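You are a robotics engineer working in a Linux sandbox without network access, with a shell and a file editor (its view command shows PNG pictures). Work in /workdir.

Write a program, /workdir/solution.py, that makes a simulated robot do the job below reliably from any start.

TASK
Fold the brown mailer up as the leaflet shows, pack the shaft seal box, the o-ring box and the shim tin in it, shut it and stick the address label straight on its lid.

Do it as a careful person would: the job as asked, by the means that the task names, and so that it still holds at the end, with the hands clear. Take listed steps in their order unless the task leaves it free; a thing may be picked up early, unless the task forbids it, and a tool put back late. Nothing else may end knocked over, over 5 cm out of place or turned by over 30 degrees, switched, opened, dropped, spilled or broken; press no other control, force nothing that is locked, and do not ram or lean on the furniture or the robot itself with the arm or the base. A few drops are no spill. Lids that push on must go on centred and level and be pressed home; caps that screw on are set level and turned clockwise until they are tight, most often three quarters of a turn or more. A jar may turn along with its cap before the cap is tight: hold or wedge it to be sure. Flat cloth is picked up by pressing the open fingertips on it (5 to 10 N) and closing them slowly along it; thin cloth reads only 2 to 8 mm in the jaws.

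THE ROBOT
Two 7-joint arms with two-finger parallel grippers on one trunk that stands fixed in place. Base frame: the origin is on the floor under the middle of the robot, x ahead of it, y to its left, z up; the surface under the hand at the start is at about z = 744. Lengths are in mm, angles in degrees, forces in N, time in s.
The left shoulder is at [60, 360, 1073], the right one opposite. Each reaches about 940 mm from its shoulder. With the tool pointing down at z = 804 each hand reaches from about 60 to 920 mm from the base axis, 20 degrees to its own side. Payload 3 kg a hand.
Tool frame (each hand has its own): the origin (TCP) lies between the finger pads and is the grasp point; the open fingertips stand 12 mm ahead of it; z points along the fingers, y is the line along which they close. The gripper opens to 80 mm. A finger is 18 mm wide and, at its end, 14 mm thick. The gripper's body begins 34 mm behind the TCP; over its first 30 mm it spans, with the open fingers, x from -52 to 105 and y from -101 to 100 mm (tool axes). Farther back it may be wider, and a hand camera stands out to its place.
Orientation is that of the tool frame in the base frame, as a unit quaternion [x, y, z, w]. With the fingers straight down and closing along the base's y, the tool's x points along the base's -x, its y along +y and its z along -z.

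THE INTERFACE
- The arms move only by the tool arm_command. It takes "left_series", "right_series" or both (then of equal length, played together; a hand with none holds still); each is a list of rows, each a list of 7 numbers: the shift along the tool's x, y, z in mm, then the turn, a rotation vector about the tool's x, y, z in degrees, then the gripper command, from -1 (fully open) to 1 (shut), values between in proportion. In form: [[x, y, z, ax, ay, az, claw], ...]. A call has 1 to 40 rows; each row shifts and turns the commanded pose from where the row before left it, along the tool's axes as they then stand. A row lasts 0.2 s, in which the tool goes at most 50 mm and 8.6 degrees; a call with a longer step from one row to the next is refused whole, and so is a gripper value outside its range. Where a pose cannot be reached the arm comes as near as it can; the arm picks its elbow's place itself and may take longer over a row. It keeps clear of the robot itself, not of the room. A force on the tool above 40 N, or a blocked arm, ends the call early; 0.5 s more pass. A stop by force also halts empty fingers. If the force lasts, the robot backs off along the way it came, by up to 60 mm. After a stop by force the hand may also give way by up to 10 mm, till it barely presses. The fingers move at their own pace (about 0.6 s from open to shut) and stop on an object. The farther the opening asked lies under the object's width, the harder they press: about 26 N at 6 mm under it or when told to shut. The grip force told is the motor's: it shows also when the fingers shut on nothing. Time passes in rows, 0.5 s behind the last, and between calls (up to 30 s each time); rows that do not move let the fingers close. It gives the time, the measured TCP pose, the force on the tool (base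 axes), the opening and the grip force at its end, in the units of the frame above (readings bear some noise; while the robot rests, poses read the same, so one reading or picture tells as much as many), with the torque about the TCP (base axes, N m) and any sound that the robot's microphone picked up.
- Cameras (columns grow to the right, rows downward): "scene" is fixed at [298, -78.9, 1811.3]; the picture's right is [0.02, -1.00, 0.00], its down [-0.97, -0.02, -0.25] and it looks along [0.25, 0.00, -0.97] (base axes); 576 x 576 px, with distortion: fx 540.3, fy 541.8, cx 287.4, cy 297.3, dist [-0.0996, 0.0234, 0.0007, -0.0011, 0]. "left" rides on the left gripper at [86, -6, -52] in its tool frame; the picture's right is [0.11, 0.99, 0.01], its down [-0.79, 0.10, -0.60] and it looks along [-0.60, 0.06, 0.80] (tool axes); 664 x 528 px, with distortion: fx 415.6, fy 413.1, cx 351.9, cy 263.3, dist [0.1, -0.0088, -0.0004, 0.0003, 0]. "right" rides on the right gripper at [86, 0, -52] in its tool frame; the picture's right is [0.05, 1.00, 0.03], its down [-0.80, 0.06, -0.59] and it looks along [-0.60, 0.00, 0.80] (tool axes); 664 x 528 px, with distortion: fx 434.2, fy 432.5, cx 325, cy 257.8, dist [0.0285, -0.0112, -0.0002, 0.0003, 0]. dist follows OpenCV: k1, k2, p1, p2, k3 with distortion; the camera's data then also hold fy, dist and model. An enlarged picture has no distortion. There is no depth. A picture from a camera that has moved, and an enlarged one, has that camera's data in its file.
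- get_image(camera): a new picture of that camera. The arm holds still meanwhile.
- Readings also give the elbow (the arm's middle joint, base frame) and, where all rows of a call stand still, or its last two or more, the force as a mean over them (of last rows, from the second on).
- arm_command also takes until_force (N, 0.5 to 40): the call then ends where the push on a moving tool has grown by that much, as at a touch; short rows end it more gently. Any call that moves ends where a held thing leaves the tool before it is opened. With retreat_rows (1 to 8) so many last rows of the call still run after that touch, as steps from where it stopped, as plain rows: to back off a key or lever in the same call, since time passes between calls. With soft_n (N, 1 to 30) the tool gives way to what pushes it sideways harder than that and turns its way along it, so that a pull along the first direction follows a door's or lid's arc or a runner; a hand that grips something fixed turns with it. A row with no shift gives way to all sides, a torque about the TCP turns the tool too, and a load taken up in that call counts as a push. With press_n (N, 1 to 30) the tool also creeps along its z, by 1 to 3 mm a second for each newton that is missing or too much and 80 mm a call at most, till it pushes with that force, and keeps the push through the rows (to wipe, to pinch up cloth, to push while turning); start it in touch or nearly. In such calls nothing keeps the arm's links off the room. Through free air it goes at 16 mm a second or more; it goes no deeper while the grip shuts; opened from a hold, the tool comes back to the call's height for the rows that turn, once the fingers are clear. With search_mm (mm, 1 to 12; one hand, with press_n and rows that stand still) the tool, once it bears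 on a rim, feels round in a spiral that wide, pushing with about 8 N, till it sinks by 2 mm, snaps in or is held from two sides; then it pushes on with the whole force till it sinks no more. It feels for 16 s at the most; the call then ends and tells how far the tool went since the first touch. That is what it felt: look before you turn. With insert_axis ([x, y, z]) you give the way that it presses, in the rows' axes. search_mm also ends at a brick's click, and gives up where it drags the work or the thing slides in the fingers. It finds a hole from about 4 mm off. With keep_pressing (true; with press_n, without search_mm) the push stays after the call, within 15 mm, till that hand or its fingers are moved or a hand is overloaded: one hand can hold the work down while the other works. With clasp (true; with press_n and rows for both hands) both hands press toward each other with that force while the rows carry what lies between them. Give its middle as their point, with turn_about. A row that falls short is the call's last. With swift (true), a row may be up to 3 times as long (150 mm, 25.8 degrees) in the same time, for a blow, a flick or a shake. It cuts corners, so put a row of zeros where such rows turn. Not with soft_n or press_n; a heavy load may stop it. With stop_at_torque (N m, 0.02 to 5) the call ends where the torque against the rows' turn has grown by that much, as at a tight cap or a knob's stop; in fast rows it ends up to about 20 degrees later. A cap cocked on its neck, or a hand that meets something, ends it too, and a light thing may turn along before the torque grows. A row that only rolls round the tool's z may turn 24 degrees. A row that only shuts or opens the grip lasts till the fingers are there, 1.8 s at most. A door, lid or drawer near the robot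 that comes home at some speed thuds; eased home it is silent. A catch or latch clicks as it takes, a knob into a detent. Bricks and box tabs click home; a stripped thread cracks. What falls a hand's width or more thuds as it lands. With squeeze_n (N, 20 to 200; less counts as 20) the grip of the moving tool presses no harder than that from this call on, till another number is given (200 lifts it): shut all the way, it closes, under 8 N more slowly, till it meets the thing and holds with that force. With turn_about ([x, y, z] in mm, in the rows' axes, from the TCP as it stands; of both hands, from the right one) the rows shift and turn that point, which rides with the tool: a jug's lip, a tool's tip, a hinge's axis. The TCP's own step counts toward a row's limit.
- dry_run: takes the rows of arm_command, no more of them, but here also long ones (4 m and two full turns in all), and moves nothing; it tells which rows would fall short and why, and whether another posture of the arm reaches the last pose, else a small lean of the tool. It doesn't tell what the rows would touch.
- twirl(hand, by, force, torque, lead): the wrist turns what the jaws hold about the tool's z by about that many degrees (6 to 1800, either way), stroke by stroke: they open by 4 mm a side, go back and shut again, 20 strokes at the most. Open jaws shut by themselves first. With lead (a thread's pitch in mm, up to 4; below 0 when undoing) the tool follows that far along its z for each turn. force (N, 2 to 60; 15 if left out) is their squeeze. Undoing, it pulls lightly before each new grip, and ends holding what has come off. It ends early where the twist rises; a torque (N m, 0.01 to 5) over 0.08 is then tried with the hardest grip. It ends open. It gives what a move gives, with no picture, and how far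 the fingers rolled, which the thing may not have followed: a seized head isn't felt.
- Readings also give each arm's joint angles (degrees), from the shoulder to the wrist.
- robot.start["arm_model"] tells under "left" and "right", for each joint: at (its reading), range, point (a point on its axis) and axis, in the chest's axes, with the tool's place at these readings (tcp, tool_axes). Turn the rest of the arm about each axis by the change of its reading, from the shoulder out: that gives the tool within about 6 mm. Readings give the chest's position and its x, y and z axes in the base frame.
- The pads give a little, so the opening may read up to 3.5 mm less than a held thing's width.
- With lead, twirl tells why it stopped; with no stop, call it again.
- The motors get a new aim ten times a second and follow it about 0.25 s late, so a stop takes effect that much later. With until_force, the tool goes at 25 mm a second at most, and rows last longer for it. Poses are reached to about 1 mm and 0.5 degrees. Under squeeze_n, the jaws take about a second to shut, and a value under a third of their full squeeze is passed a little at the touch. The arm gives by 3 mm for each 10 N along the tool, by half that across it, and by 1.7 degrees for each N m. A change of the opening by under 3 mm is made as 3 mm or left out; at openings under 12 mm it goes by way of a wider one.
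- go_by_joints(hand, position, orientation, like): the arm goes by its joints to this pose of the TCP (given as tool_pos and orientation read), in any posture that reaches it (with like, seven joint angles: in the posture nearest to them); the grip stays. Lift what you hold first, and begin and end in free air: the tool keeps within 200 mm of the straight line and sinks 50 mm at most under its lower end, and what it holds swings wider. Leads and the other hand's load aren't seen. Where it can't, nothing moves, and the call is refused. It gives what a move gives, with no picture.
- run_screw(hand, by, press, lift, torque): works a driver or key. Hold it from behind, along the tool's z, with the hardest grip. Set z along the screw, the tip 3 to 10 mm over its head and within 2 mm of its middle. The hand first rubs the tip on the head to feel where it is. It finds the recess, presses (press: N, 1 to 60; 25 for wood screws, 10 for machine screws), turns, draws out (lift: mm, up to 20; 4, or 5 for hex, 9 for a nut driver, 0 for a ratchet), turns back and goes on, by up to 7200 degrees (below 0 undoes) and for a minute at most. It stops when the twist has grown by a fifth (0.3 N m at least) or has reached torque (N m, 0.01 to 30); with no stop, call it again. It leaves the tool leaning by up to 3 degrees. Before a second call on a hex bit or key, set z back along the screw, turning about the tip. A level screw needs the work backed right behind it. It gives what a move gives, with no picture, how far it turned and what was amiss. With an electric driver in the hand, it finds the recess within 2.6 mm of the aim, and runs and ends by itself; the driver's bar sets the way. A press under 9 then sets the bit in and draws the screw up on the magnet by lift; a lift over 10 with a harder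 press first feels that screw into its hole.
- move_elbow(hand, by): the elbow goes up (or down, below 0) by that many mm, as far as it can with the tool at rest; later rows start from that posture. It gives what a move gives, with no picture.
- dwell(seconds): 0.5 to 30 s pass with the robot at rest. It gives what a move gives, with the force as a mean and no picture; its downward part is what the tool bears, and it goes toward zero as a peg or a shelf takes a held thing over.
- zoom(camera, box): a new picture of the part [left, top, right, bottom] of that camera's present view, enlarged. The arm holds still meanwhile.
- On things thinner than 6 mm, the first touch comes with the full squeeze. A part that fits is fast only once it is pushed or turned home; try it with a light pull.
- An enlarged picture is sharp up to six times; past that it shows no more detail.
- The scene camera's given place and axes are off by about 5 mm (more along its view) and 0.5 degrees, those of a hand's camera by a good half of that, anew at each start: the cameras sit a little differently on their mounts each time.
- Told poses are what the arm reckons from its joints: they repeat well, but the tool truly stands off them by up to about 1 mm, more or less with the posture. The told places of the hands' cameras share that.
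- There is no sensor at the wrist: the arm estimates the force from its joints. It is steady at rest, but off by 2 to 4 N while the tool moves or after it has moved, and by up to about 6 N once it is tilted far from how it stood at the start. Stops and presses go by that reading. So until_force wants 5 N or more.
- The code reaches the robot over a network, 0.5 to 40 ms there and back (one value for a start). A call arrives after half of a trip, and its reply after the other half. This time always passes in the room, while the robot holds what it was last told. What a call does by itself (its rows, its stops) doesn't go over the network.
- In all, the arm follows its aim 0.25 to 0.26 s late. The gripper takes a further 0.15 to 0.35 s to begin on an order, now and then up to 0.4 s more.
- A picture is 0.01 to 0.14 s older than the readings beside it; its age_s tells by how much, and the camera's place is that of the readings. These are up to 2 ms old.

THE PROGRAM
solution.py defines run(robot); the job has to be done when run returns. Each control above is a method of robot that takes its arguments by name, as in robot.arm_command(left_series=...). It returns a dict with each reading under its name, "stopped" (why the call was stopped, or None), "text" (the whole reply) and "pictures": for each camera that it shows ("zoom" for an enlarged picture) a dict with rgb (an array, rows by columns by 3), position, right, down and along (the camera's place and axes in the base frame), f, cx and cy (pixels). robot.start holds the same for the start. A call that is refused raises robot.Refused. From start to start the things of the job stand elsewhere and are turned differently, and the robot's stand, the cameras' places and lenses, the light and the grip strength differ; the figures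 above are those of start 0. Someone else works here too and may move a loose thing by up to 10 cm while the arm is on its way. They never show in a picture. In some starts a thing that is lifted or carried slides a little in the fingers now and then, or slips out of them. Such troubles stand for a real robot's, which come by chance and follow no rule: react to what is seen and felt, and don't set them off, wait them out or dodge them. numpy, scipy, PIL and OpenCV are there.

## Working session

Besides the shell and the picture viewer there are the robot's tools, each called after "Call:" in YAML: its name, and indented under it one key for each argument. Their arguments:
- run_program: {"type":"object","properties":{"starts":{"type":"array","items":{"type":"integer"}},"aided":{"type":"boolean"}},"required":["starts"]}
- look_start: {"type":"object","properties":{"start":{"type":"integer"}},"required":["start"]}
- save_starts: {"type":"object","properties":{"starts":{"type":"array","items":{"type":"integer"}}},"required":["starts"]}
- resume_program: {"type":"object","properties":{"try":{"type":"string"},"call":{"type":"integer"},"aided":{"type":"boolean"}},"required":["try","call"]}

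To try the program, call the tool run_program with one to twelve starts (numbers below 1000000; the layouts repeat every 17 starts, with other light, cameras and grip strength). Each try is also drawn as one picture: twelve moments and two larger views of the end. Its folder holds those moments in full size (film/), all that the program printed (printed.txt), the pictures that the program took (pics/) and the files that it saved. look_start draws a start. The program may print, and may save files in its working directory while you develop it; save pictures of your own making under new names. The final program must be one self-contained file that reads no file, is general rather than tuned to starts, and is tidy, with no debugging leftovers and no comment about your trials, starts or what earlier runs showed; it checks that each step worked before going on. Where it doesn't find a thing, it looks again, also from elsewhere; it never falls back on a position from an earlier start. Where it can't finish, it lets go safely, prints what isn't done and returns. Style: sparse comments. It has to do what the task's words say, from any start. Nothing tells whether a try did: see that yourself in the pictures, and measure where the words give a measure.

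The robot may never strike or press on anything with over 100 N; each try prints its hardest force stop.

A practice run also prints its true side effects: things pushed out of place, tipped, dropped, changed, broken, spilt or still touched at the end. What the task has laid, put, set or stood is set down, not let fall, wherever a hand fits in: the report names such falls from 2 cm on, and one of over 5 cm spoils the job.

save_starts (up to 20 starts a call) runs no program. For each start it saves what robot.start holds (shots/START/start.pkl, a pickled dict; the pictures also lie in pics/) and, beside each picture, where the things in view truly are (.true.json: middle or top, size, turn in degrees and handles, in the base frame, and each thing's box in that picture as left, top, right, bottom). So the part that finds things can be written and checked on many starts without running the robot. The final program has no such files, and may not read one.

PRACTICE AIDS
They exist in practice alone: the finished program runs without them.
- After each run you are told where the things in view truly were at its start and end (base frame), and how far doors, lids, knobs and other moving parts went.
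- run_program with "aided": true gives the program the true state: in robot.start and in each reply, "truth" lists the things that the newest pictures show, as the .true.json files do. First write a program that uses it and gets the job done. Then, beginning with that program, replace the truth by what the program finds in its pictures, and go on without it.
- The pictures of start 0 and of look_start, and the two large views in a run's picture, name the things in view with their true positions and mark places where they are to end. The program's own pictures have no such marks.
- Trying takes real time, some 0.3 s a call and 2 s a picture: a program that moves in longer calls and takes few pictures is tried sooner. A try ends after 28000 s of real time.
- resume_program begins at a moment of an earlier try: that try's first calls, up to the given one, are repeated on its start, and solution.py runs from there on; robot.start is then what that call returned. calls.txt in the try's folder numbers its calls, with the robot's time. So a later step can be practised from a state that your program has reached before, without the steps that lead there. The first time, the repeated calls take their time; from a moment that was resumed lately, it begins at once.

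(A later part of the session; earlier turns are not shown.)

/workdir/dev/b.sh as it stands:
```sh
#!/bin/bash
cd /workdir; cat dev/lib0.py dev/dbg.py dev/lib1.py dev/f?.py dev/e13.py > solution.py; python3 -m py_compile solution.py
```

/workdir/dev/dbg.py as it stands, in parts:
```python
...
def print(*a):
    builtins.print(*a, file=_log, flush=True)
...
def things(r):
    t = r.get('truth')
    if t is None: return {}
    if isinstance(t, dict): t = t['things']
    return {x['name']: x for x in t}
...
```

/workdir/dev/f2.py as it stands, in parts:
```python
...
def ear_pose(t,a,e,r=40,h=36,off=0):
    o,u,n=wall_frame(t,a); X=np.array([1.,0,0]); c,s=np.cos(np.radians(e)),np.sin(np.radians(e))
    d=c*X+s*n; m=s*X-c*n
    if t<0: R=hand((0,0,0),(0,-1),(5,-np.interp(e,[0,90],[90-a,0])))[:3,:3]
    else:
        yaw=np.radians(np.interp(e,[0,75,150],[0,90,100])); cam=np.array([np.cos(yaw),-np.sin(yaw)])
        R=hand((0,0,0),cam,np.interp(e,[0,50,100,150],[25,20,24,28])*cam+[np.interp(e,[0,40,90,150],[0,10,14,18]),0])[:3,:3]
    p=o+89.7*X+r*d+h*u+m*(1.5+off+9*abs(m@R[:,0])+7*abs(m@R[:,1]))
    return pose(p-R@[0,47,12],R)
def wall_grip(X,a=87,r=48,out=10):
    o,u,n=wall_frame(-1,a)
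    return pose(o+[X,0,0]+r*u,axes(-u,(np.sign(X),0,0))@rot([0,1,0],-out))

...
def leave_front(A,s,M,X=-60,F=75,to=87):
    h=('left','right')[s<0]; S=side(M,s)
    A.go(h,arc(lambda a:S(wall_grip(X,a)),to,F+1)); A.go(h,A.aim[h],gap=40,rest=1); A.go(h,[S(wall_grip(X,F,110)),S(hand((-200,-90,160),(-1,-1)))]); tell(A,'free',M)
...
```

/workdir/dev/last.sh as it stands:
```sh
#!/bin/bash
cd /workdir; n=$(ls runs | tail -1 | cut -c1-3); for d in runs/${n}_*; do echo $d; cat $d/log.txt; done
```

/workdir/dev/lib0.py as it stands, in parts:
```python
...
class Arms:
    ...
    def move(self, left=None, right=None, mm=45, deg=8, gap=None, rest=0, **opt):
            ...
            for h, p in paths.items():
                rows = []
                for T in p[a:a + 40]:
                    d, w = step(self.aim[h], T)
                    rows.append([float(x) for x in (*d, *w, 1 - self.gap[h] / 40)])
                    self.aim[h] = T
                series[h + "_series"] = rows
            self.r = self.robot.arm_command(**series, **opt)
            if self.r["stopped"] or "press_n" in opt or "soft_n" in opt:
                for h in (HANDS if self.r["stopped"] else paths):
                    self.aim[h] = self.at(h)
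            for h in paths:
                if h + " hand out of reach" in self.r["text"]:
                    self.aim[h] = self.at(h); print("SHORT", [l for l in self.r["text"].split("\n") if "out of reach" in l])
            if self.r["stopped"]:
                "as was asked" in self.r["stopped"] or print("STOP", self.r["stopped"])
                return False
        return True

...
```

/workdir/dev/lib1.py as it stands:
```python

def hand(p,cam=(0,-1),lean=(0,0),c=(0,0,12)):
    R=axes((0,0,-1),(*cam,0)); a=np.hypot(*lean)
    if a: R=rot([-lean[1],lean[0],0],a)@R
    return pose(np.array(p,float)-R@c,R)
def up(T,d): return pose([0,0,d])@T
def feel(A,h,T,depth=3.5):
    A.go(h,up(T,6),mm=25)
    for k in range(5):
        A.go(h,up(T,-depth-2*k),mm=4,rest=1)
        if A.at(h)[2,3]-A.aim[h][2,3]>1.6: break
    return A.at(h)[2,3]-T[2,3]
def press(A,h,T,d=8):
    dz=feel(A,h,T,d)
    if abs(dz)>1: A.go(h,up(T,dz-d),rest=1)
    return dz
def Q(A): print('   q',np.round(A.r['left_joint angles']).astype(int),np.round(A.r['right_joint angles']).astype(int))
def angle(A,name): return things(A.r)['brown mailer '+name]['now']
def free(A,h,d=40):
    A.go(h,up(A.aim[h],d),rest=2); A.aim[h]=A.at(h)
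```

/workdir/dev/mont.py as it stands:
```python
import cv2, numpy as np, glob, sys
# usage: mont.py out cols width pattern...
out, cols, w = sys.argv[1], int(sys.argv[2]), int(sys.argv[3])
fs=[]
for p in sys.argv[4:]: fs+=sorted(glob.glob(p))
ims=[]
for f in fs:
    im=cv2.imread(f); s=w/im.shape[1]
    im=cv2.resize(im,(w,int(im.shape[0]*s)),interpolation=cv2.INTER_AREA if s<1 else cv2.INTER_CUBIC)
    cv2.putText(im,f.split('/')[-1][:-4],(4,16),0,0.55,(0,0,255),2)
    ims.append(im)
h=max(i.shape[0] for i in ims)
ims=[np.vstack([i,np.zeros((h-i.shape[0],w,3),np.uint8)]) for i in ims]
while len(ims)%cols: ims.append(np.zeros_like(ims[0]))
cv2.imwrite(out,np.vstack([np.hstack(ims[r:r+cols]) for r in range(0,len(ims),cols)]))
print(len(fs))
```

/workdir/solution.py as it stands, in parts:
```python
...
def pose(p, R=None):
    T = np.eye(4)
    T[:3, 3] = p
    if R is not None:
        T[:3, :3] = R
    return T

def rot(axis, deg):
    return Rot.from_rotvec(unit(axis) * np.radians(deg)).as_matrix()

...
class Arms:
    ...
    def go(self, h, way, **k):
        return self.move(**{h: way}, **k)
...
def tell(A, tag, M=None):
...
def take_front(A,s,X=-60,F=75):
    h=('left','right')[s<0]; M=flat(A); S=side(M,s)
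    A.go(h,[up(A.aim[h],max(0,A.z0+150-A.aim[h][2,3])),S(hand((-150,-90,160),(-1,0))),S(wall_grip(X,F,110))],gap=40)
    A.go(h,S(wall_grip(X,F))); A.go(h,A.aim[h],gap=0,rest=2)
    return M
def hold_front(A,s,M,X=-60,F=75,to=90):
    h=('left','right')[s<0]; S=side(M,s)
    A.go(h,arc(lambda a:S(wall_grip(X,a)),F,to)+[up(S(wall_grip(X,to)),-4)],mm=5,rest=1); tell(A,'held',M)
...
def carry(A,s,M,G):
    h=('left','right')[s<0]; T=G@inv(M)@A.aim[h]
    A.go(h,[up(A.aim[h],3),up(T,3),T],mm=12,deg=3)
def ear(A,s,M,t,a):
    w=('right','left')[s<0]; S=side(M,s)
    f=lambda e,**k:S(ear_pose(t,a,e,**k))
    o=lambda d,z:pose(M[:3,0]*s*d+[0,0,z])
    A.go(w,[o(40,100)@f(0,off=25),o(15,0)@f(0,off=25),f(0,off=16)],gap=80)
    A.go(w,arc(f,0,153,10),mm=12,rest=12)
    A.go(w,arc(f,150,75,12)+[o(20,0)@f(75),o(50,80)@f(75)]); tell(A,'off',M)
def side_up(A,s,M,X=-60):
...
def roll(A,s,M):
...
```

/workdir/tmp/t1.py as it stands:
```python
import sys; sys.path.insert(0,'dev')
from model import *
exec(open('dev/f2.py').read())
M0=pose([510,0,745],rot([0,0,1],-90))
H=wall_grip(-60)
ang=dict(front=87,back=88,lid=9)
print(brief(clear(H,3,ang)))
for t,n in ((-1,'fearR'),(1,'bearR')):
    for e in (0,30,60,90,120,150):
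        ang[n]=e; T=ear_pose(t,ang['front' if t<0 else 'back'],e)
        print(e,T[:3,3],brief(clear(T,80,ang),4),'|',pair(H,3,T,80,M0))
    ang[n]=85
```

```bash
cd /workdir && sed -i 's/np.interp(e,\[0,40,90,150\],\[0,10,14,18\])/np.interp(e,[0,40,90,150],[0,8,10,13])/' dev/f2.py && python3 tmp/t1.py | cut -c1-170; cat runs/040_start14/log.txt | tail -12; ls runs/040_start14 runs/040_start14/film; grep -l "roll(A" runs/*/*.py 2>/dev/null | head
```

```text
f+/front=0 f-/front=0 body/front=14 body/lid=14 body/wingL=14
0 [177.6 -71.9  43.2] f+/fearR=-1 | hands bbox/body=92 arms=136 qL[ 18  23  17 143  -1   7 -56] qR[ 17  17   9 154   8   5  18]
30 [178.6 -52.3  44.3] f+/fearR=-2 | hands bbox/body=93 arms=137 qL[ 18  23  17 143  -1   7 -56] qR[ 15  18   9 150   8   8  16]
60 [168.  -32.5  45.3] f+/fearR=-2 | hands bbox/body=83 arms=127 qL[ 18  23  17 143  -1   7 -56] qR[ 16  20   8 146   7  12  17]
90 [146.  -20.9  45.9] f+/fearR=-4 | hands bbox/body=62 arms=108 qL[ 18  23  17 143  -1   7 -56] qR[ 18  22   8 141   6  15  19]
120 [128.  -20.3  45.9] f+/fearR=-2 | hands bbox/body=46 arms=93 qL[ 18  23  17 143  -1   7 -56] qR[ 19  22   8 140   5  16  22]
150 [109.3 -29.9  45.4] f+/fearR=-1 | hands bbox/body=27 arms=77 qL[ 18  23  17 143  -1   7 -56] qR[ 22  23   8 140   4  15  25]
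0 [134.8 115.9  46.6] f+/bearR=-5 body/wingR=1 | hands bbox/body=143 arms=160 qL[ 18  23  17 143  -1   7 -56] qR[ -4  38  24 117  25  24 -99]
30 [160.8  84.1  44.3] f+/bearR=-4 body/wingR=8 | hands bbox/body=116 arms=174 qL[ 18  23  17 143  -1   7 -56] qR[-21  39  37 133   1  -2 -49]
60 [165.5  42.4  41.2] f+/bearR=-3 bbox/wingR=14 | hands bbox/body=95 arms=144 qL[ 18  23  17 143  -1   7 -56] qR[  1  31  16 142  -6 -15   2]
90 [146.9  15.6  40.3] f+/bearR=-2 bbox/wingR=11 f+/fearR=11 f-/innerR=14 | hands bbox/body=67 arms=123 qL[ 18  23  17 143  -1   7 -56] qR[ 25  29   2 145  10 -19  19]
120 [126.7  12.4  39. ] f+/bearR=1 f+/fearR=10 f-/innerR=11 body/fearR=12 | hands bbox/body=46 arms=106 qL[ 18  23  17 143  -1   7 -56] qR[ 32  30  -1 144  14 -22  23]
150 [107.9  19.2  37.5] f+/bearR=0 cam/front=6 cam/fearR=7 bbox/wingR=8 | hands bbox/body=36 arms=91 qL[ 18  23  17 143  -1   7 -56] qR[ 38  33  -4 141  18 -22  26]
root t111 M[522 -8 746] y-84 t0 | l[-189.2 0.6 1.7] f[-3 -3 18] g80 r[44.5 34.7 36.9] f[-1 -1 3] g0 | B=131 lid=9 eLB=-1 eRB=-1 wR=1
a140 t112 M[522 -8 746] y-84 t0 | l[-189.2 0.6 1.7] f[-3 -2 17] g80 r[44.4 31. 33.6] f[0 1 4] g0 | B=136 lid=9 eLB=-2 eRB=-2 wR=1
a145 t113 M[522 -8 746] y-84 t0 | l[-189.2 0.6 1.7] f[-3 -2 17] g80 r[44.3 29.1 31.4] f[1 2 8] g0 | B=139 lid=9 eLB=-5 eRB=-5 wR=1
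a150 t114 M[522 -8 746] y-84 t0 | l[-189.2 0.6 1.7] f[-3 -2 17] g80 r[44.4 27. 29.4] f[-2 3 11] g0 | B=142 lid=9 eLB=-10 eRB=-10 wR=1
a155 t115 M[522 -8 746] y-84 t0 | l[-189.2 0.6 1.7] f[-3 -2 17] g80 r[44.3 25.3 26.9] f[0 3 14] g0 | B=144 lid=9 eLB=-16 eRB=-16 wR=1
held t124 M[522 -8 746] y-84 t0 | l[-189.2 0.6 1.7] f[-3 -2 17] g80 r[44.3 23.3 24.2] f[-1 0 12] g0 | B=148 lid=9 eLB=-28 eRB=-28 wR=1
out t128 M[522 -9 746] y-85 t0 | l[-189.1 0.7 1.6] f[-3 -2 17] g80 r[43.5 -51.4 170.1] f[-1 -1 0] g0 | F=74 lid=10 tuck=1 eLB=-12 wR=1 B~118
off t130 M[522 -9 746] y-84 t0 | l[-189.1 0.7 1.6] f[-3 -2 17] g80 r[44.4 111.7 209.8] f[0 -1 1] g0 | F=74 B=89 lid=9 tuck=1 eLB=-12 wR=1
off t132 M[522 -8 746] y-84 t0 | l[-189.7 0.8 102.8] f[-2 -1 0] g80 r[44. 111.7 268.6] f[0 -1 -1] g0 | F=74 B=89 lid=9 tuck=1 eLB=-12 wR=1
wait t144 M[522 -8 746] y-84 t0 | l[504.1 180.6 848.4] f[0 1 0] g80 r[449.6 -299.3 1050.6] f[0 1 1] g0 | F=74 B=89 lid=9 tuck=1 eLB=-12 wR=1
wait t152 M[522 -8 746] y-84 t0 | l[504. 180.6 848.4] f[0 1 0] g80 r[449.6 -299.3 1050.7] f[0 1 1] g0 | F=74 B=89 lid=9 tuck=1 eLB=-12 wR=1
wait t161 M[522 -8 746] y-84 t0 | l[504. 180.6 848.4] f[0 1 0] g80 r[449.6 -299.3 1050.7] f[0 1 1] g0 | F=74 B=89 lid=9 tuck=1 eLB=-12 wR=1
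runs/040_start14:
calls.txt
film
film.png
log.txt
printed.txt
solution.py

runs/040_start14/film:
00_88s.png
01_96s.png
02_105s.png
03_105s.png
04_111s.png
05_124s.png
06_131s.png
07_144s.png
08_152s.png
09_152s.png
10_161s.png
11_161s.png
runs/037_start14/solution.py
runs/038_start14/solution.py
runs/039_start14/solution.py
runs/040_start14/solution.py
```

```bash
cd /workdir && tail -15 runs/037_start14/solution.py; tail -12 runs/036_start14/solution.py; cat > dev/e13.py <<'E'

def run(robot):
    A = Arms(robot); A.z0=745.8
    A.go('right',A.aim['right'],gap=80)
    M=take_front(A,1,F=74)
    G=pose([490,70,A.z0],rot([0,0,1],-90))
    carry(A,1,M,G); tell(A,'carried'); M=G
    hold_front(A,1,M,F=74)
    ear(A,1,M,-1,87); ear(A,1,M,1,88)
    side_up(A,1,M)
    roll(A,1,M)
E
dev/b.sh
```

```text
    A.go(w,[pose(M[:3,0]*s*15+[0,0,70])@f(40),pose(M[:3,0]*s*15)@f(40)]); tell(A,'behind',M)
    A.go(w,arc(f,40,90),rest=1); tell(A,'up',M); a0=0
    for a in (45,90,120,150,165,180):
        A.go(w,arc(g,a0,a,10),rest=1); tell(A,'p%d'%a,M); a0=a
    T=A.aim[w]
    for gp in (60,40,25,12):
        A.go(w,T@pose([0,40-gp/2,0]),gap=gp)
    tell(A,'near',M)
    A.go(w,T@pose([0,35.2,0]),gap=0,rest=3); tell(A,'pinch',M)
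    A.go(w,A.aim[w],gap=40,rest=3); tell(A,'open',M)
def run(robot):
    A = Arms(robot); A.z0=745.8
    A.go('right',hand((450,-250,950),(-1,-1)))
    M=take_front(A,1); G=pose([490,70,A.z0],rot([0,0,1],-90)); carry(A,1,M,G); M=G; hold_front(A,1,M)
    ear(A,1,M,1,77); side_up(A,1,M); roll(A,1,M)
    for t,a in ((-1,90),(1,B)):
        f=lambda e,**k:S(ear_pose(t,a,e,**k))
        if t>0: A.go(w,[S(hand((260,20,100),(1,-1))),pose(M[:3,0]*s*70)@f(0,off=16)])
        A.go(w,f(0,off=16)); e0=0
        for e in (45,90,120,150):
            A.go(w,arc(f,e0,e,10),mm=12,rest=1); tell(A,'e%d'%e,M); e0=e
        A.r=A.robot.dwell(seconds=2.5)
        A.go(w,arc(f,150,75,12)+[pose(M[:3,0]*s*20)@f(75),pose(M[:3,0]*s*40+[0,0,50])@f(75)]); tell(A,'off',M)
    A.go(h,arc(lambda a:S(wall_grip(-60,a)),90,F+2)); A.go(h,A.aim[h],gap=40,rest=1); A.go(h,S(wall_grip(-60,F,110))); tell(A,'free',M)
def run(robot):
    A = Arms(robot); A.z0=745.8
    ears(A,1); ears(A,-1)
```

Call:
resume_program:
  try: "040_start14"
  call: 69
  aided: true

```text
start 14: the program ran to its end; ended at 236 s after 35 calls; force stops 0; side effects: so mailer front is still touched; so mailer right roll is still touched; picture: runs/041_start14/film.png
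truly, at the start (base frame, mm): brown mailer middle [509.0, -57.0, 746.0], turned -81.0 degrees; shaft seal box middle [648.0, 323.0, 754.0], turned 12.0 degrees; brown mailer inside top [512.0, -56.0, 747.0], turned -81.0 degrees; o-ring box middle [796.0, 110.0, 752.0], turned 170.0 degrees; shim tin middle [636.0, 228.0, 753.0], turned 161.0 degrees; address label middle [618.0, -300.0, 819.0], turned -106.0 degrees; label feeder middle [656.0, -311.0, 782.0], turned -106.0 degrees; brown mailer right inner wall middle [539.0, -249.0, 746.0], turned to 0.0 degrees (shut 90.0, open 0.0); brown mailer right wall top middle [533.0, -215.0, 746.0], turned to 0.0 degrees (shut 90.0, open 0.0); brown mailer right outer wall middle [528.0, -180.0, 746.0], turned to -0.0 degrees (shut 90.0, open 0.0); brown mailer right back ear middle [615.0, -158.0, 746.0], turned to 0.0 degrees (shut 90.0, open 0.0); brown mailer right front ear middle [439.0, -186.0, 746.0], turned to -0.0 degrees (shut 90.0, open 0.0); brown mailer right lid wing middle [703.0, -133.0, 746.0], turned to 0.0 degrees (shut 90.0, open 0.0); brown mailer back wall middle [598.0, -43.0, 746.0], turned to -0.0 degrees (shut 90.0, open 0.0); brown mailer left inner wall middle [478.0, 135.0, 746.0], turned to 0.0 degrees (shut 90.0, open 0.0); brown mailer front wall middle [419.0, -71.0, 746.0], turned to 0.0 degrees (shut 90.0, open 0.0)
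truly, at the end (base frame, mm): brown mailer middle [490.0, 69.0, 746.0], turned -90.0 degrees; shaft seal box middle [648.0, 323.0, 754.0], turned 12.0 degrees; brown mailer inside top [494.0, 69.0, 747.0], turned -90.0 degrees; o-ring box middle [797.0, 114.0, 752.0], turned 170.0 degrees; shim tin middle [636.0, 228.0, 753.0], turned 161.0 degrees; address label middle [618.0, -300.0, 819.0], turned -106.0 degrees; brown mailer right inner wall middle [490.0, -18.0, 779.0], turned to 102.1 degrees (shut 90.0, open 0.0); brown mailer right outer wall middle [490.0, -25.0, 778.0], turned to 89.7 degrees (shut 90.0, open 0.0); brown mailer right front ear middle [456.0, -22.0, 777.0], turned to 89.5 degrees (shut 90.0, open 0.0); brown mailer right wall top middle [490.0, -22.0, 810.0], turned to 77.0 degrees (shut 90.0, open 0.0); brown mailer right back ear middle [527.0, -22.0, 779.0], turned to 89.5 degrees (shut 90.0, open 0.0); brown mailer front wall middle [430.0, 68.0, 777.0], turned to 86.8 degrees (shut 90.0, open 0.0); brown mailer left outer wall middle [490.0, 194.0, 746.0], turned to 0.7 degrees (shut 90.0, open 0.0); brown mailer right lid wing middle [554.0, -37.0, 867.0], turned to 1.2 degrees (shut 90.0, open 0.0); brown mailer back wall middle [553.0, 69.0, 777.0], turned to 83.5 degrees (shut 90.0, open 0.0); brown mailer left wall top middle [490.0, 228.0, 747.0], turned to 1.1 degrees (shut 90.0, open 0.0)
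truly, parts that move: brown mailer right inner wall turns from 90 (shut) to 0 (open) degrees: 0 at the start, 0 to 108.4 on the way, 102.1 at the end; brown mailer right wall top turns from 90 (shut) to 0 (open) degrees: 0 at the start, 0 to 77.8 on the way, 77 at the end; brown mailer right outer wall turns from 90 (shut) to 0 (open) degrees: -0 at the start, -0 to 90.4 on the way, 89.7 at the end; brown mailer right back ear turns from 90 (shut) to 0 (open) degrees: 0 at the start, -27.8 to 149.4 on the way, 89.5 at the end; brown mailer right front ear turns from 90 (shut) to 0 (open) degrees: -0 at the start, -0 to 151.2 on the way, 89.5 at the end; brown mailer right lid wing turns from 90 (shut) to 0 (open) degrees: 0 at the start, 0 to 1.4 on the way, 1.2 at the end; brown mailer back wall turns from 90 (shut) to 0 (open) degrees: -0 at the start, -0 to 148 on the way, 83.5 at the end; brown mailer left inner wall turns from 90 (shut) to 0 (open) degrees: 0 at the start, 0 to 0.8 on the way, 0.8 at the end
```

```bash
cd /workdir && dev/last.sh
```

```text
runs/041_start14
carried t170 M[489 70 746] y-90 t0 | l[420.7 128.2 781. ] f[-2 0 0] g3 r[449.3 -298.9 1050.7] f[0 2 -2] g80 | F=74 B=87 lid=9 eLB=-12
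held t172 M[490 69 746] y-90 t0 | l[-57.6 -60.6 36.3] f[-3 -3 14] g3 r[368.9 -40.9 305.1] f[0 -1 0] g80 | F=87 B=86 lid=9 eLB=-12
off t183 M[490 70 746] y-90 t0 | l[-57.9 -60.8 36.1] f[-1 -4 16] g3 r[207.3 -23.9 114.1] f[-2 0 0] g80 | F=87 B=86 eRF=84 eLB=-12 wR=1
off t198 M[490 70 746] y-90 t0 | l[-57.7 -60.5 36.1] f[-2 -2 14] g3 r[206.5 27.4 109.5] f[-1 -1 -1] g80 | F=87 B=80 eLB=-12 eRB=83 wR=1
lifted t200 M[489 70 760] y-90 t6 | l[-61. -61.4 50.2] f[0 -2 0] g3 r[208.6 -10.2 126.9] f[0 -1 -1] g80 | F=83 B=80 Lo=2 Lt=1 eRF=84 eLB=-12 wR=1
under t202 M[489 70 760] y-90 t6 | l[-61.3 -61.5 50. ] f[-2 -2 0] g3 r[180.3 -8.7 27.8] f[0 -1 0] g80 | F=83 B=80 Lo=2 Lt=1 eRF=84 eLB=-12 eRB=83
down t204 M[491 70 746] y-90 t0 | l[-58.2 -60.5 35.9] f[-4 -1 9] g3 r[180.6 -8.8 27.9] f[0 -1 0] g80 | F=87 B=80 Lo=1 Lt=1 Ro=7 Rt=4 Ri=3 eRF=84 eRB=83 wR=1
a30 t205 M[490 70 746] y-90 t0 | l[-58.2 -60.5 35.9] f[-3 -2 10] g3 r[158.6 -9.7 75. ] f[1 -1 0] g80 | F=87 B=80 Lo=1 Lt=1 Ro=23 Rt=12 Ri=11 eRF=84 eRB=83 wR=1
a60 t207 M[491 70 746] y-90 t0 | l[-58.2 -60.4 35.9] f[-2 -1 9] g3 r[112.3 -10.6 111.2] f[0 -1 -1] g80 | F=87 B=80 Lo=1 Lt=1 Ro=54 Rt=9 Ri=8 eRF=85 eRB=83 wR=1
a90 t208 M[491 70 746] y-90 t0 | l[-58.2 -60.4 35.9] f[-2 -2 9] g3 r[55.4 -9.5 120.8] f[0 -1 1] g80 | F=87 lid=9 Lo=1 Lt=1 Ro=86 Rt=6 Ri=6 eRF=89 eRB=89 wR=1 B~81
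a100 t210 M[491 70 746] y-90 t0 | l[-58.2 -60.4 35.9] f[-3 -2 9] g3 r[36.7 -10. 119.2] f[1 -2 0] g80 | F=87 lid=9 tuck=1 Lo=1 Ro=90 Rt=13 Ri=12 eRF=90 eRB=90 wR=1 B~81
   q [-18  25  36 149 -49   7 -26] [ 45  18  -1 135  14   9  30]
off t215 M[491 69 746] y-90 t0 | l[-57.9 -60.3 35.8] f[-3 -2 9] g3 r[145.2 -11. 159.2] f[-1 0 -1] g80 | F=87 B=80 Lo=1 Lt=1 Ro=48 Rt=1 Ri=1 eRF=84 eLB=-12 wR=1
behind t217 M[491 69 746] y-90 t0 | l[-57.8 -60.3 35.8] f[-2 -2 10] g3 r[245.3 -8.3 59.5] f[0 -1 0] g80 | F=87 B=80 Lo=1 Lt=1 Li=1 Ro=48 Rt=1 Ri=1 eRF=84 eLB=-12
up t219 M[491 70 746] y-90 t0 | l[-58.2 -60.3 35.8] f[-2 -1 10] g3 r[148.9 -7.1 104.5] f[-1 -1 0] g80 | F=87 B=80 Lo=1 Lt=1 Ro=87 Rt=4 Ri=4 eRF=89 eRB=89 wR=1
p45 t221 M[491 70 746] y-90 t0 | l[-58.3 -60.1 35.8] f[-3 -1 9] g3 r[112.5 -7.3 97.6] f[2 0 0] g79 | F=87 B=80 Lo=1 Lt=1 Ro=90 Rt=31 Ri=12 eRF=90 eRB=90 wR=1
p90 t222 M[491 70 746] y-90 t0 | l[-58.3 -60.2 35.8] f[-3 -1 9] g3 r[91.8 -7.9 68.2] f[-2 -1 2] g80 | F=87 B=81 Lo=1 Lt=1 Ro=90 Rt=63 Ri=25 eRF=90 eRB=93 wR=1
p120 t224 M[491 70 746] y-90 t0 | l[-58.3 -60.2 35.8] f[-4 -1 9] g3 r[95.8 -7.8 50.6] f[-1 1 2] g80 | F=87 B=81 Lo=1 Lt=1 Ro=89 Rt=74 Ri=46 eRF=89 eRB=92 wR=1
p150 t225 M[491 70 746] y-90 t0 | l[-58.3 -60.2 35.8] f[-3 -2 9] g3 r[106.9 -8.7 33.8] f[-2 -2 3] g80 | F=87 B=82 Lo=1 Lt=1 Ro=88 Rt=75 Ri=76 eRF=89 eRB=89 wR=1
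p165 t226 M[491 70 746] y-90 t0 | l[-58.2 -60.2 35.8] f[-3 -2 9] g3 r[115.1 -8.4 28.2] f[-4 1 3] g80 | F=87 B=82 Lo=1 Lt=1 Ro=89 Rt=75 Ri=90 eRF=89 eRB=89 wR=1
p180 t227 M[491 68 746] y-90 t0 | l[-56.4 -60.3 35.9] f[2 -1 8] g3 r[122.2 -8.6 26. ] f[-8 -1 5] g80 | F=87 B=82 Lo=1 Lt=1 Ro=89 Rt=74 Ri=98 eRF=89 eRB=89 wR=1
near t232 M[490 68 746] y-90 t0 | l[-56.7 -60.9 35.9] f[0 -2 9] g3 r[92.5 -8.1 25.4] f[1 -4 6] g12 | F=87 B=83 Lo=1 Lt=1 Ro=90 Rt=76 Ri=103 eRF=90 eRB=91 wR=1
pinch t234 M[490 68 746] y-90 t0 | l[-56.6 -60.9 35.9] f[1 -2 8] g3 r[91.8 -8.3 25.4] f[2 -2 8] g9 | F=87 B=84 Lo=1 Lt=1 Ro=90 Rt=78 Ri=102 eRF=90 eRB=90 wR=1
open t236 M[490 69 746] y-90 t0 | l[-57. -60.9 35.9] f[2 -3 8] g3 r[92. -8.5 25.5] f[0 -1 0] g40 | F=87 B=84 Lo=1 Lt=1 Ro=90 Rt=77 Ri=102 eRF=90 eRB=90 wR=1
```

```bash
cd /workdir && tail -12 runs/041_start14/calls.txt | cut -c1-250; cat runs/041_start14/printed.txt | tail -5 | cut -c1-300; ls runs/041_start14/film
```

```text
93 220.6 s arm_command
94 222.3 s arm_command
95 223.7 s arm_command
96 225.0 s arm_command
97 226.2 s arm_command
98 227.3 s arm_command
99 228.5 s arm_command
100 229.8 s arm_command
101 231.0 s arm_command
102 232.3 s arm_command
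103 233.6 s arm_command
104 235.8 s arm_command
00_88s.png
01_96s.png
02_111s.png
03_124s.png
04_131s.png
05_152s.png
06_161s.png
07_181s.png
08_195s.png
09_207s.png
10_231s.png
11_236s.png
```

View /workdir/runs/041_start14/film.png

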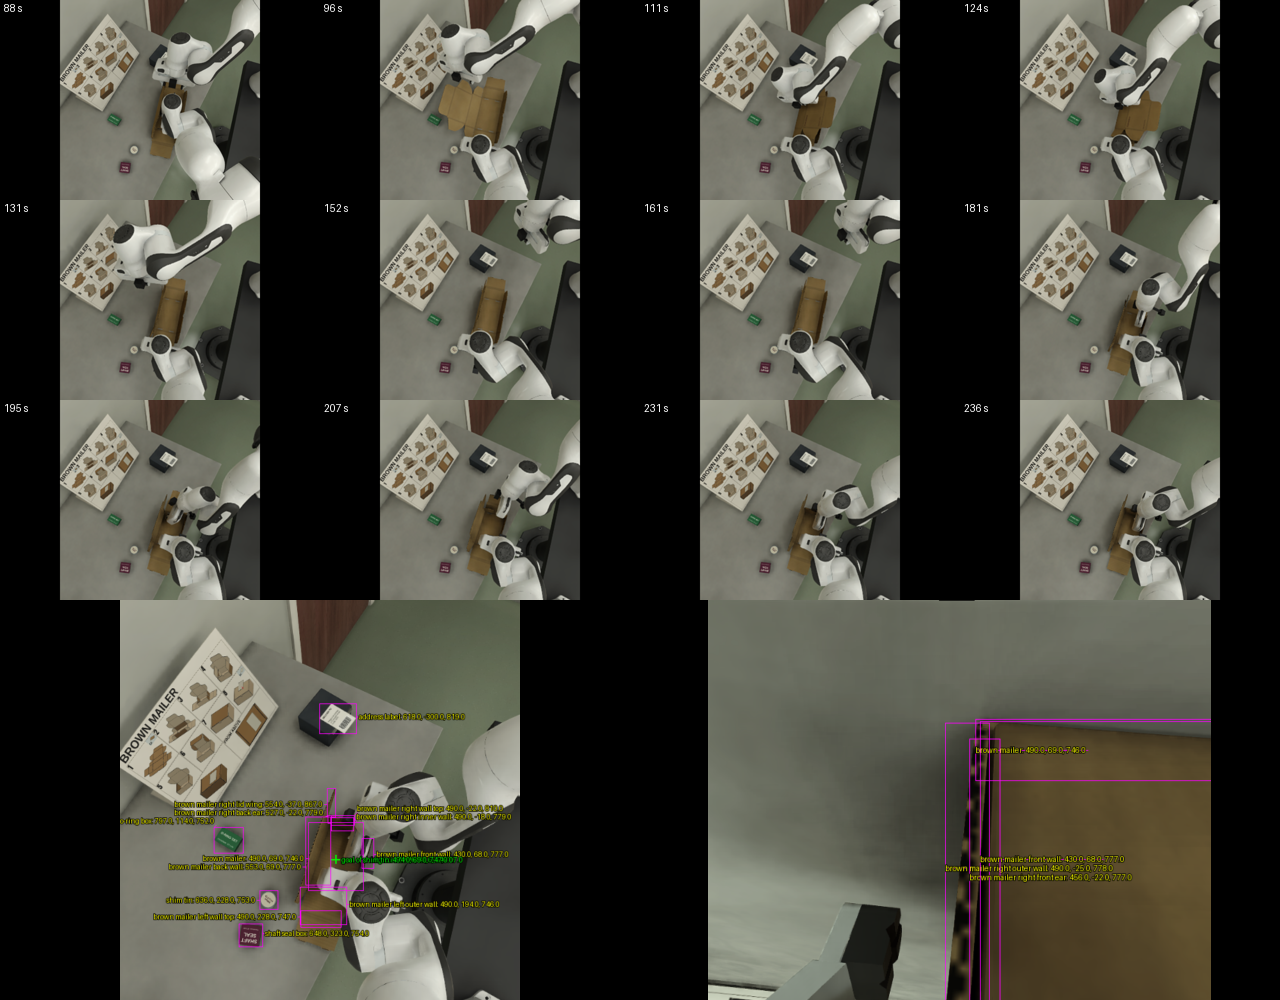

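```bash
cd /workdir && python3 - <<'E'
import re
s=open('dev/lib0.py').read()
s=s.replace("""            if self.r["stopped"] or "press_n" in opt""","""            for l in self.r["text"].split("\\n"):
                if any(k in l.lower() for k in ("sound","heard","click","thud","micro")): print("SOUND", l, [k for k in self.r if not k.startswith(("left","right"))])
            if self.r["stopped"] or "press_n" in opt""")
open('dev/lib0.py','w').write(s)
E
cat > dev/e13.py <<'E'

def run(robot):
    A = Arms(robot); A.z0=745.8
    M=pose([490,70,A.z0],rot([0,0,1],-90)); w='right'
    A.aim['left']=up(M@wall_grip(-60),-4)
    T=A.aim[w]
    A.go(w,T,gap=0,rest=3); tell(A,'pinch',M)
    for d in (2,4,6,8):
        A.go(w,up(T,-d),rest=1); tell(A,'d%d'%d,M)
    A.go(w,T,rest=1); tell(A,'back',M)
    A.go(w,T,gap=40,rest=3); tell(A,'open',M)
    A.go(w,up(T,20),rest=3,mm=5); tell(A,'up',M)
    A.go(w,up(T,100),rest=3); tell(A,'up',M)
E
dev/b.sh
```

```text
(no output)
```

Call:
resume_program:
  try: "041_start14"
  call: 104
  aided: true

```text
start 14: the program ran to its end; ended at 248 s after 9 calls; force stops 0; side effects: so mailer front is still touched; picture: runs/042_start14/film.png
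truly, at the start (base frame, mm): brown mailer middle [509.0, -57.0, 746.0], turned -81.0 degrees; shaft seal box middle [648.0, 323.0, 754.0], turned 12.0 degrees; brown mailer inside top [512.0, -56.0, 747.0], turned -81.0 degrees; o-ring box middle [796.0, 110.0, 752.0], turned 170.0 degrees; shim tin middle [636.0, 228.0, 753.0], turned 161.0 degrees; address label middle [618.0, -300.0, 819.0], turned -106.0 degrees; label feeder middle [656.0, -311.0, 782.0], turned -106.0 degrees; brown mailer right inner wall middle [539.0, -249.0, 746.0], turned to 0.0 degrees (shut 90.0, open 0.0); brown mailer right wall top middle [533.0, -215.0, 746.0], turned to 0.0 degrees (shut 90.0, open 0.0); brown mailer right outer wall middle [528.0, -180.0, 746.0], turned to -0.0 degrees (shut 90.0, open 0.0); brown mailer right back ear middle [615.0, -158.0, 746.0], turned to 0.0 degrees (shut 90.0, open 0.0); brown mailer right front ear middle [439.0, -186.0, 746.0], turned to -0.0 degrees (shut 90.0, open 0.0); brown mailer right lid wing middle [703.0, -133.0, 746.0], turned to 0.0 degrees (shut 90.0, open 0.0); brown mailer back wall middle [598.0, -43.0, 746.0], turned to -0.0 degrees (shut 90.0, open 0.0); brown mailer left inner wall middle [478.0, 135.0, 746.0], turned to 0.0 degrees (shut 90.0, open 0.0); brown mailer front wall middle [419.0, -71.0, 746.0], turned to 0.0 degrees (shut 90.0, open 0.0)
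truly, at the end (base frame, mm): brown mailer middle [491.0, 69.0, 746.0], turned -90.0 degrees; shaft seal box middle [648.0, 323.0, 754.0], turned 12.0 degrees; brown mailer inside top [495.0, 69.0, 747.0], turned -90.0 degrees; o-ring box middle [797.0, 114.0, 752.0], turned 170.0 degrees; shim tin middle [636.0, 228.0, 753.0], turned 161.0 degrees; address label middle [618.0, -300.0, 819.0], turned -106.0 degrees; brown mailer left front ear middle [430.0, 185.0, 776.0], turned to 0.0 degrees (shut 90.0, open 0.0); brown mailer front wall middle [430.0, 69.0, 777.0], turned to 86.7 degrees (shut 90.0, open 0.0); brown mailer right wall top middle [491.0, -21.0, 810.0], turned to 77.1 degrees (shut 90.0, open 0.0); brown mailer right lid wing middle [554.0, -36.0, 867.0], turned to 1.2 degrees (shut 90.0, open 0.0); brown mailer left outer wall middle [490.0, 194.0, 746.0], turned to 0.7 degrees (shut 90.0, open 0.0); brown mailer right inner wall middle [491.0, -17.0, 779.0], turned to 102.0 degrees (shut 90.0, open 0.0); brown mailer right outer wall middle [491.0, -24.0, 778.0], turned to 89.7 degrees (shut 90.0, open 0.0); brown mailer right front ear middle [456.0, -21.0, 777.0], turned to 89.5 degrees (shut 90.0, open 0.0); brown mailer right back ear middle [527.0, -21.0, 779.0], turned to 89.5 degrees (shut 90.0, open 0.0); brown mailer lid middle [555.0, 69.0, 866.0], turned to 8.4 degrees (shut 90.0, open 0.0)
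truly, parts that move: brown mailer right inner wall turns from 90 (shut) to 0 (open) degrees: 0 at the start, 0 to 108.4 on the way, 102 at the end; brown mailer right wall top turns from 90 (shut) to 0 (open) degrees: 0 at the start, 0 to 77.8 on the way, 77.1 at the end; brown mailer right outer wall turns from 90 (shut) to 0 (open) degrees: -0 at the start, -0 to 90.4 on the way, 89.7 at the end; brown mailer right back ear turns from 90 (shut) to 0 (open) degrees: 0 at the start, -12.4 to 149.4 on the way, 89.5 at the end; brown mailer right front ear turns from 90 (shut) to 0 (open) degrees: -0 at the start, -0 to 151.2 on the way, 89.5 at the end; brown mailer right lid wing turns from 90 (shut) to 0 (open) degrees: 0 at the start, 0 to 1.2 on the way, 1.2 at the end; brown mailer back wall turns from 90 (shut) to 0 (open) degrees: -0 at the start, -0 to 88.8 on the way, 83.5 at the end; brown mailer left inner wall turns from 90 (shut) to 0 (open) degrees: 0 at the start, 0 to 0.8 on the way, 0.8 at the end
```

```bash
cd /workdir && dev/last.sh
```

```text
runs/042_start14
pinch t238 M[490 68 746] y-90 t0 | l[-56.9 -60.7 35.9] f[1 -3 8] g3 r[91.9 -8.7 25.3] f[-1 -2 0] g9 | F=87 B=84 Lo=1 Ro=90 Rt=77 Ri=103 eRF=90 eRB=90 wR=1
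d2 t238 M[491 69 746] y-90 t0 | l[-57.2 -60.6 35.9] f[1 -1 7] g3 r[91.3 -7.8 25.2] f[2 -4 8] g9 | F=87 B=84 Lo=1 Ro=90 Rt=77 Ri=104 eRF=90 eRB=90 wR=1
d4 t239 M[491 69 746] y-90 t0 | l[-57.3 -60.7 35.9] f[1 -1 5] g3 r[91.1 -7.8 25.2] f[3 -4 13] g9 | F=87 B=84 Lo=1 Ro=90 Rt=77 Ri=104 eRF=90 eRB=90 wR=1
d6 t240 M[491 69 746] y-90 t0 | l[-57.3 -60.7 35.9] f[-2 -4 13] g3 r[91.1 -7.8 25.1] f[1 -4 15] g9 | F=87 B=84 Lo=1 Ro=90 Rt=77 Ri=104 eRF=90 eRB=90 wR=1
d8 t241 M[491 69 746] y-90 t0 | l[-57.3 -60.7 35.9] f[-1 -3 9] g3 r[91. -7.7 25.1] f[2 -5 22] g9 | F=87 B=84 Lo=1 Ro=90 Rt=77 Ri=103 eRF=90 eRB=90 wR=1
back t242 M[491 69 746] y-90 t0 | l[-57.4 -60.6 35.9] f[0 -2 10] g3 r[91.2 -7.8 25.1] f[-2 0 4] g9 | F=87 B=84 Lo=1 Ro=90 Rt=77 Ri=103 eRF=90 eRB=90 wR=1
open t244 M[491 69 746] y-90 t0 | l[-57.4 -60.6 35.9] f[0 -2 9] g3 r[91.3 -7.9 25.1] f[-2 -1 0] g40 | F=87 B=84 Lo=1 Ro=90 Rt=77 Ri=102 eRF=90 eRB=90 wR=1
up t246 M[491 69 746] y-90 t0 | l[-57.4 -60.6 35.9] f[0 -2 9] g3 r[90.7 -8.1 43.5] f[-1 0 0] g40 | F=87 B=84 Lo=1 Ro=90 Rt=77 Ri=102 eRF=90 eRB=90 wR=1
up t248 M[491 69 746] y-90 t0 | l[-57.4 -60.5 35.9] f[0 -2 8] g3 r[91. -9. 123.7] f[-2 0 -1] g40 | F=87 lid=8 Lo=1 Ro=90 Rt=77 Ri=102 eRF=90 eRB=90 wR=1 B~84
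```

```bash
cd /workdir && cat > dev/e13.py <<'E'

def run(robot):
    A = Arms(robot); A.z0=745.8
    M=pose([490,70,A.z0],rot([0,0,1],-90)); w='right'
    A.aim['left']=up(M@wall_grip(-60),-4)
    roll(A,1,M)
    A.go(w,up(A.aim[w],100),rest=3); tell(A,'up',M)
    leave_front(A,1,M,F=85)
    A.go(w,M@hand((20,-20,150),(-1,0)));
    p=robot.get_image(camera='right')
    A.go(w,M@hand((90,-60,160),(0,-1)));
    p=robot.get_image(camera='right')
E
dev/b.sh; sed -n 88,93p runs/041_start14/calls.txt
```

```text
88 209.5 s arm_command
89 212.7 s arm_command
90 215.2 s arm_command
91 216.7 s arm_command
92 218.9 s arm_command
93 220.6 s arm_command
```

Call:
resume_program:
  try: "041_start14"
  call: 90
  aided: true

```text
start 14: the program ran to its end; ended at 248 s after 22 calls; force stops 0; side effects: none; picture: runs/043_start14/film.png
truly, at the start (base frame, mm): brown mailer middle [509.0, -57.0, 746.0], turned -81.0 degrees; shaft seal box middle [648.0, 323.0, 754.0], turned 12.0 degrees; brown mailer inside top [512.0, -56.0, 747.0], turned -81.0 degrees; o-ring box middle [796.0, 110.0, 752.0], turned 170.0 degrees; shim tin middle [636.0, 228.0, 753.0], turned 161.0 degrees; address label middle [618.0, -300.0, 819.0], turned -106.0 degrees; label feeder middle [656.0, -311.0, 782.0], turned -106.0 degrees; brown mailer right inner wall middle [539.0, -249.0, 746.0], turned to 0.0 degrees (shut 90.0, open 0.0); brown mailer right wall top middle [533.0, -215.0, 746.0], turned to 0.0 degrees (shut 90.0, open 0.0); brown mailer right outer wall middle [528.0, -180.0, 746.0], turned to -0.0 degrees (shut 90.0, open 0.0); brown mailer right back ear middle [615.0, -158.0, 746.0], turned to 0.0 degrees (shut 90.0, open 0.0); brown mailer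 right front ear middle [439.0, -186.0, 746.0], turned to -0.0 degrees (shut 90.0, open 0.0); brown mailer right lid wing middle [703.0, -133.0, 746.0], turned to 0.0 degrees (shut 90.0, open 0.0); brown mailer back wall middle [598.0, -43.0, 746.0], turned to -0.0 degrees (shut 90.0, open 0.0); brown mailer left inner wall middle [478.0, 135.0, 746.0], turned to 0.0 degrees (shut 90.0, open 0.0); brown mailer front wall middle [419.0, -71.0, 746.0], turned to 0.0 degrees (shut 90.0, open 0.0)
truly, at the end (base frame, mm): brown mailer middle [490.0, 70.0, 746.0], turned -90.0 degrees; shaft seal box middle [648.0, 323.0, 754.0], turned 12.0 degrees; brown mailer inside top [494.0, 70.0, 747.0], turned -90.0 degrees; o-ring box middle [797.0, 114.0, 752.0], turned 170.0 degrees; shim tin middle [636.0, 228.0, 753.0], turned 161.0 degrees; address label middle [618.0, -300.0, 819.0], turned -106.0 degrees; brown mailer right inner wall middle [490.0, -34.0, 814.0], turned to 63.0 degrees (shut 90.0, open 0.0); brown mailer right front ear middle [448.0, -23.0, 782.0], turned to 84.0 degrees (shut 90.0, open 0.0); brown mailer right wall top middle [490.0, -63.0, 798.0], turned to 42.4 degrees (shut 90.0, open 0.0); brown mailer right lid wing middle [566.0, -36.0, 865.0], turned to 1.2 degrees (shut 90.0, open 0.0); brown mailer right outer wall middle [490.0, -44.0, 771.0], turned to 51.2 degrees (shut 90.0, open 0.0); brown mailer left front ear middle [422.0, 186.0, 775.0], turned to 0.0 degrees (shut 90.0, open 0.0); brown mailer front wall middle [422.0, 70.0, 776.0], turned to 74.7 degrees (shut 90.0, open 0.0); brown mailer right back ear middle [530.0, -23.0, 781.0], turned to 83.1 degrees (shut 90.0, open 0.0); brown mailer tuck flap middle [573.0, 70.0, 950.0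], turned to 0.9 degrees (shut 90.0, open 0.0); brown mailer lid middle [567.0, 70.0, 865.0], turned to 7.8 degrees (shut 90.0, open 0.0)
truly, parts that move: brown mailer right inner wall turns from 90 (shut) to 0 (open) degrees: 0 at the start, 0 to 110.5 on the way, 63 at the end; brown mailer right wall top turns from 90 (shut) to 0 (open) degrees: 0 at the start, 0 to 77.4 on the way, 42.4 at the end; brown mailer right outer wall turns from 90 (shut) to 0 (open) degrees: -0 at the start, -0 to 90.4 on the way, 51.2 at the end; brown mailer right back ear turns from 90 (shut) to 0 (open) degrees: 0 at the start, -12.4 to 149.4 on the way, 83.1 at the end; brown mailer right front ear turns from 90 (shut) to 0 (open) degrees: -0 at the start, -0 to 151.2 on the way, 84 at the end; brown mailer right lid wing turns from 90 (shut) to 0 (open) degrees: 0 at the start, 0 to 1.2 on the way, 1.2 at the end; brown mailer back wall turns from 90 (shut) to 0 (open) degrees: -0 at the start, -0 to 88.8 on the way, 77.7 at the end; brown mailer left inner wall turns from 90 (shut) to 0 (open) degrees: 0 at the start, 0 to 0.8 on the way, 0.8 at the end
```

```bash
cd /workdir && dev/last.sh | tail -9; ls runs/043_start14/pics; python3 dev/mont.py tmp/m.png 2 640 'runs/043_start14/pics/*right.png'
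```

```text
p120 t224 M[491 70 746] y-90 t0 | l[-58.2 -60.3 35.9] f[-2 -1 8] g3 r[94.3 -9.4 50.1] f[-2 1 3] g80 | F=87 Lo=1 Lt=1 Ro=90 Rt=76 Ri=43 eRF=90 eRB=93 wR=1
p150 t225 M[491 70 746] y-90 t0 | l[-58.1 -60.3 35.9] f[-2 -1 10] g3 r[105.9 -10.1 33.9] f[-2 -2 3] g80 | F=87 Lo=1 Lt=1 Ro=89 Rt=76 Ri=73 eRF=89 eRB=90 wR=1
p165 t226 M[491 70 746] y-90 t0 | l[-58.1 -60.3 35.9] f[-2 -1 9] g3 r[114.4 -9.5 28.1] f[-4 1 3] g80 | F=87 Lo=1 Lt=1 Ro=89 Rt=77 Ri=86 eRF=89 eRB=89 wR=1
p180 t227 M[491 68 746] y-90 t0 | l[-56.7 -60.6 35.8] f[2 -1 9] g3 r[120.9 -10.6 25.7] f[-9 0 4] g80 | F=87 Lo=1 Lt=1 Ro=89 Rt=77 Ri=94 eRF=89 eRB=89 wR=1
near t232 M[490 69 746] y-90 t0 | l[-56.9 -60.7 35.5] f[1 -2 9] g3 r[91.7 -9.7 25.8] f[2 -3 7] g12 | F=87 B=83 Lo=1 Ro=90 Rt=69 Ri=110 eRF=90 eRB=91 wR=1
pinch t234 M[491 69 746] y-90 t0 | l[-57.2 -60.8 35.9] f[-1 -2 10] g3 r[91.2 -9.5 25.7] f[3 -2 8] g9 | F=87 B=83 Lo=1 Ro=90 Rt=70 Ri=110 eRF=90 eRB=90 wR=1
open t236 M[490 69 746] y-90 t0 | l[-57.2 -60.8 35.9] f[-1 -2 10] g3 r[91.4 -9.7 26.2] f[-1 0 2] g40 | F=87 B=83 Lo=1 Ro=89 Rt=66 Ri=93 eRF=89 eRB=89 wR=1
up t238 M[491 69 746] y-90 t0 | l[-57.3 -60.7 35.9] f[-1 -1 9] g3 r[90.2 -9.5 123.5] f[-1 0 1] g40 | F=87 lid=8 Lo=1 Ro=51 Rt=42 Ri=63 eRF=84 eRB=83 wR=1 B~83
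free t242 M[490 70 746] y-90 t0 | l[-200.2 -90.2 160.3] f[0 -1 0] g40 r[89.3 -9.7 123.1] f[-2 1 0] g40 | F=75 B=83 lid=8 tuck=1 Ro=51 Rt=42 Ri=63 eRF=84 eRB=83 wR=1
145_right.json
145_right.png
147_right.json
147_right.png
2
```

View /workdir/tmp/m.png

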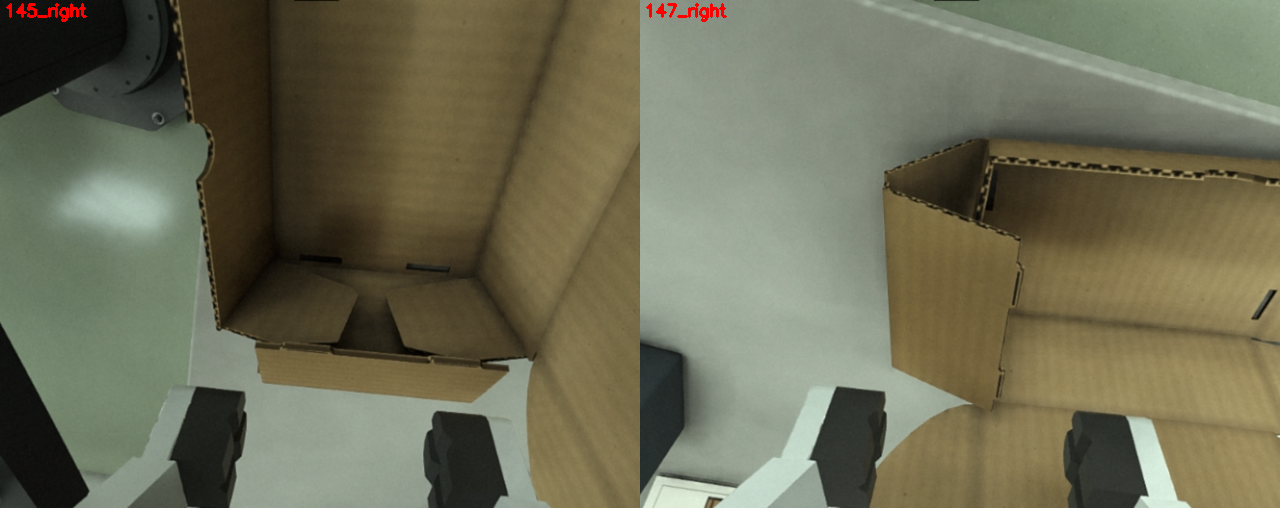

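```bash
cd /workdir && cat > dev/e13.py <<'E'

def run(robot):
    A = Arms(robot); A.z0=745.8
    M=pose([490,70,A.z0],rot([0,0,1],-90)); w='right'
    A.aim['left']=up(M@wall_grip(-60),-4)
    T=A.aim[w]
    for gp in (60,40,25,18,12):
        A.go(w,T@pose([0,40-gp/2,0]),gap=gp); tell(A,'g%d'%gp,M)
    T=T@pose([0,35.2,0])
    A.go(w,T,gap=0,rest=3); tell(A,'pinch',M)
    A.go(w,T,gap=40,rest=3); A.go(w,up(T,10)); tell(A,'open',M)
    A.go('left',up(M@wall_grip(-60,91),-4),rest=2); tell(A,'F91',M)
    A.go(w,up(T,-5),mm=4,rest=2); tell(A,'press',M)
    A.go(w,up(T,100)); tell(A,'up',M)
    leave_front(A,1,M,F=85,to=91)
    A.go(w,A.aim[w],rest=39); tell(A,'wait',M)
    for n,t in things(A.r).items():
        if 'right inner' in n or 'right wall top' in n: print(t)
E
dev/b.sh
```

```text
(no output)
```

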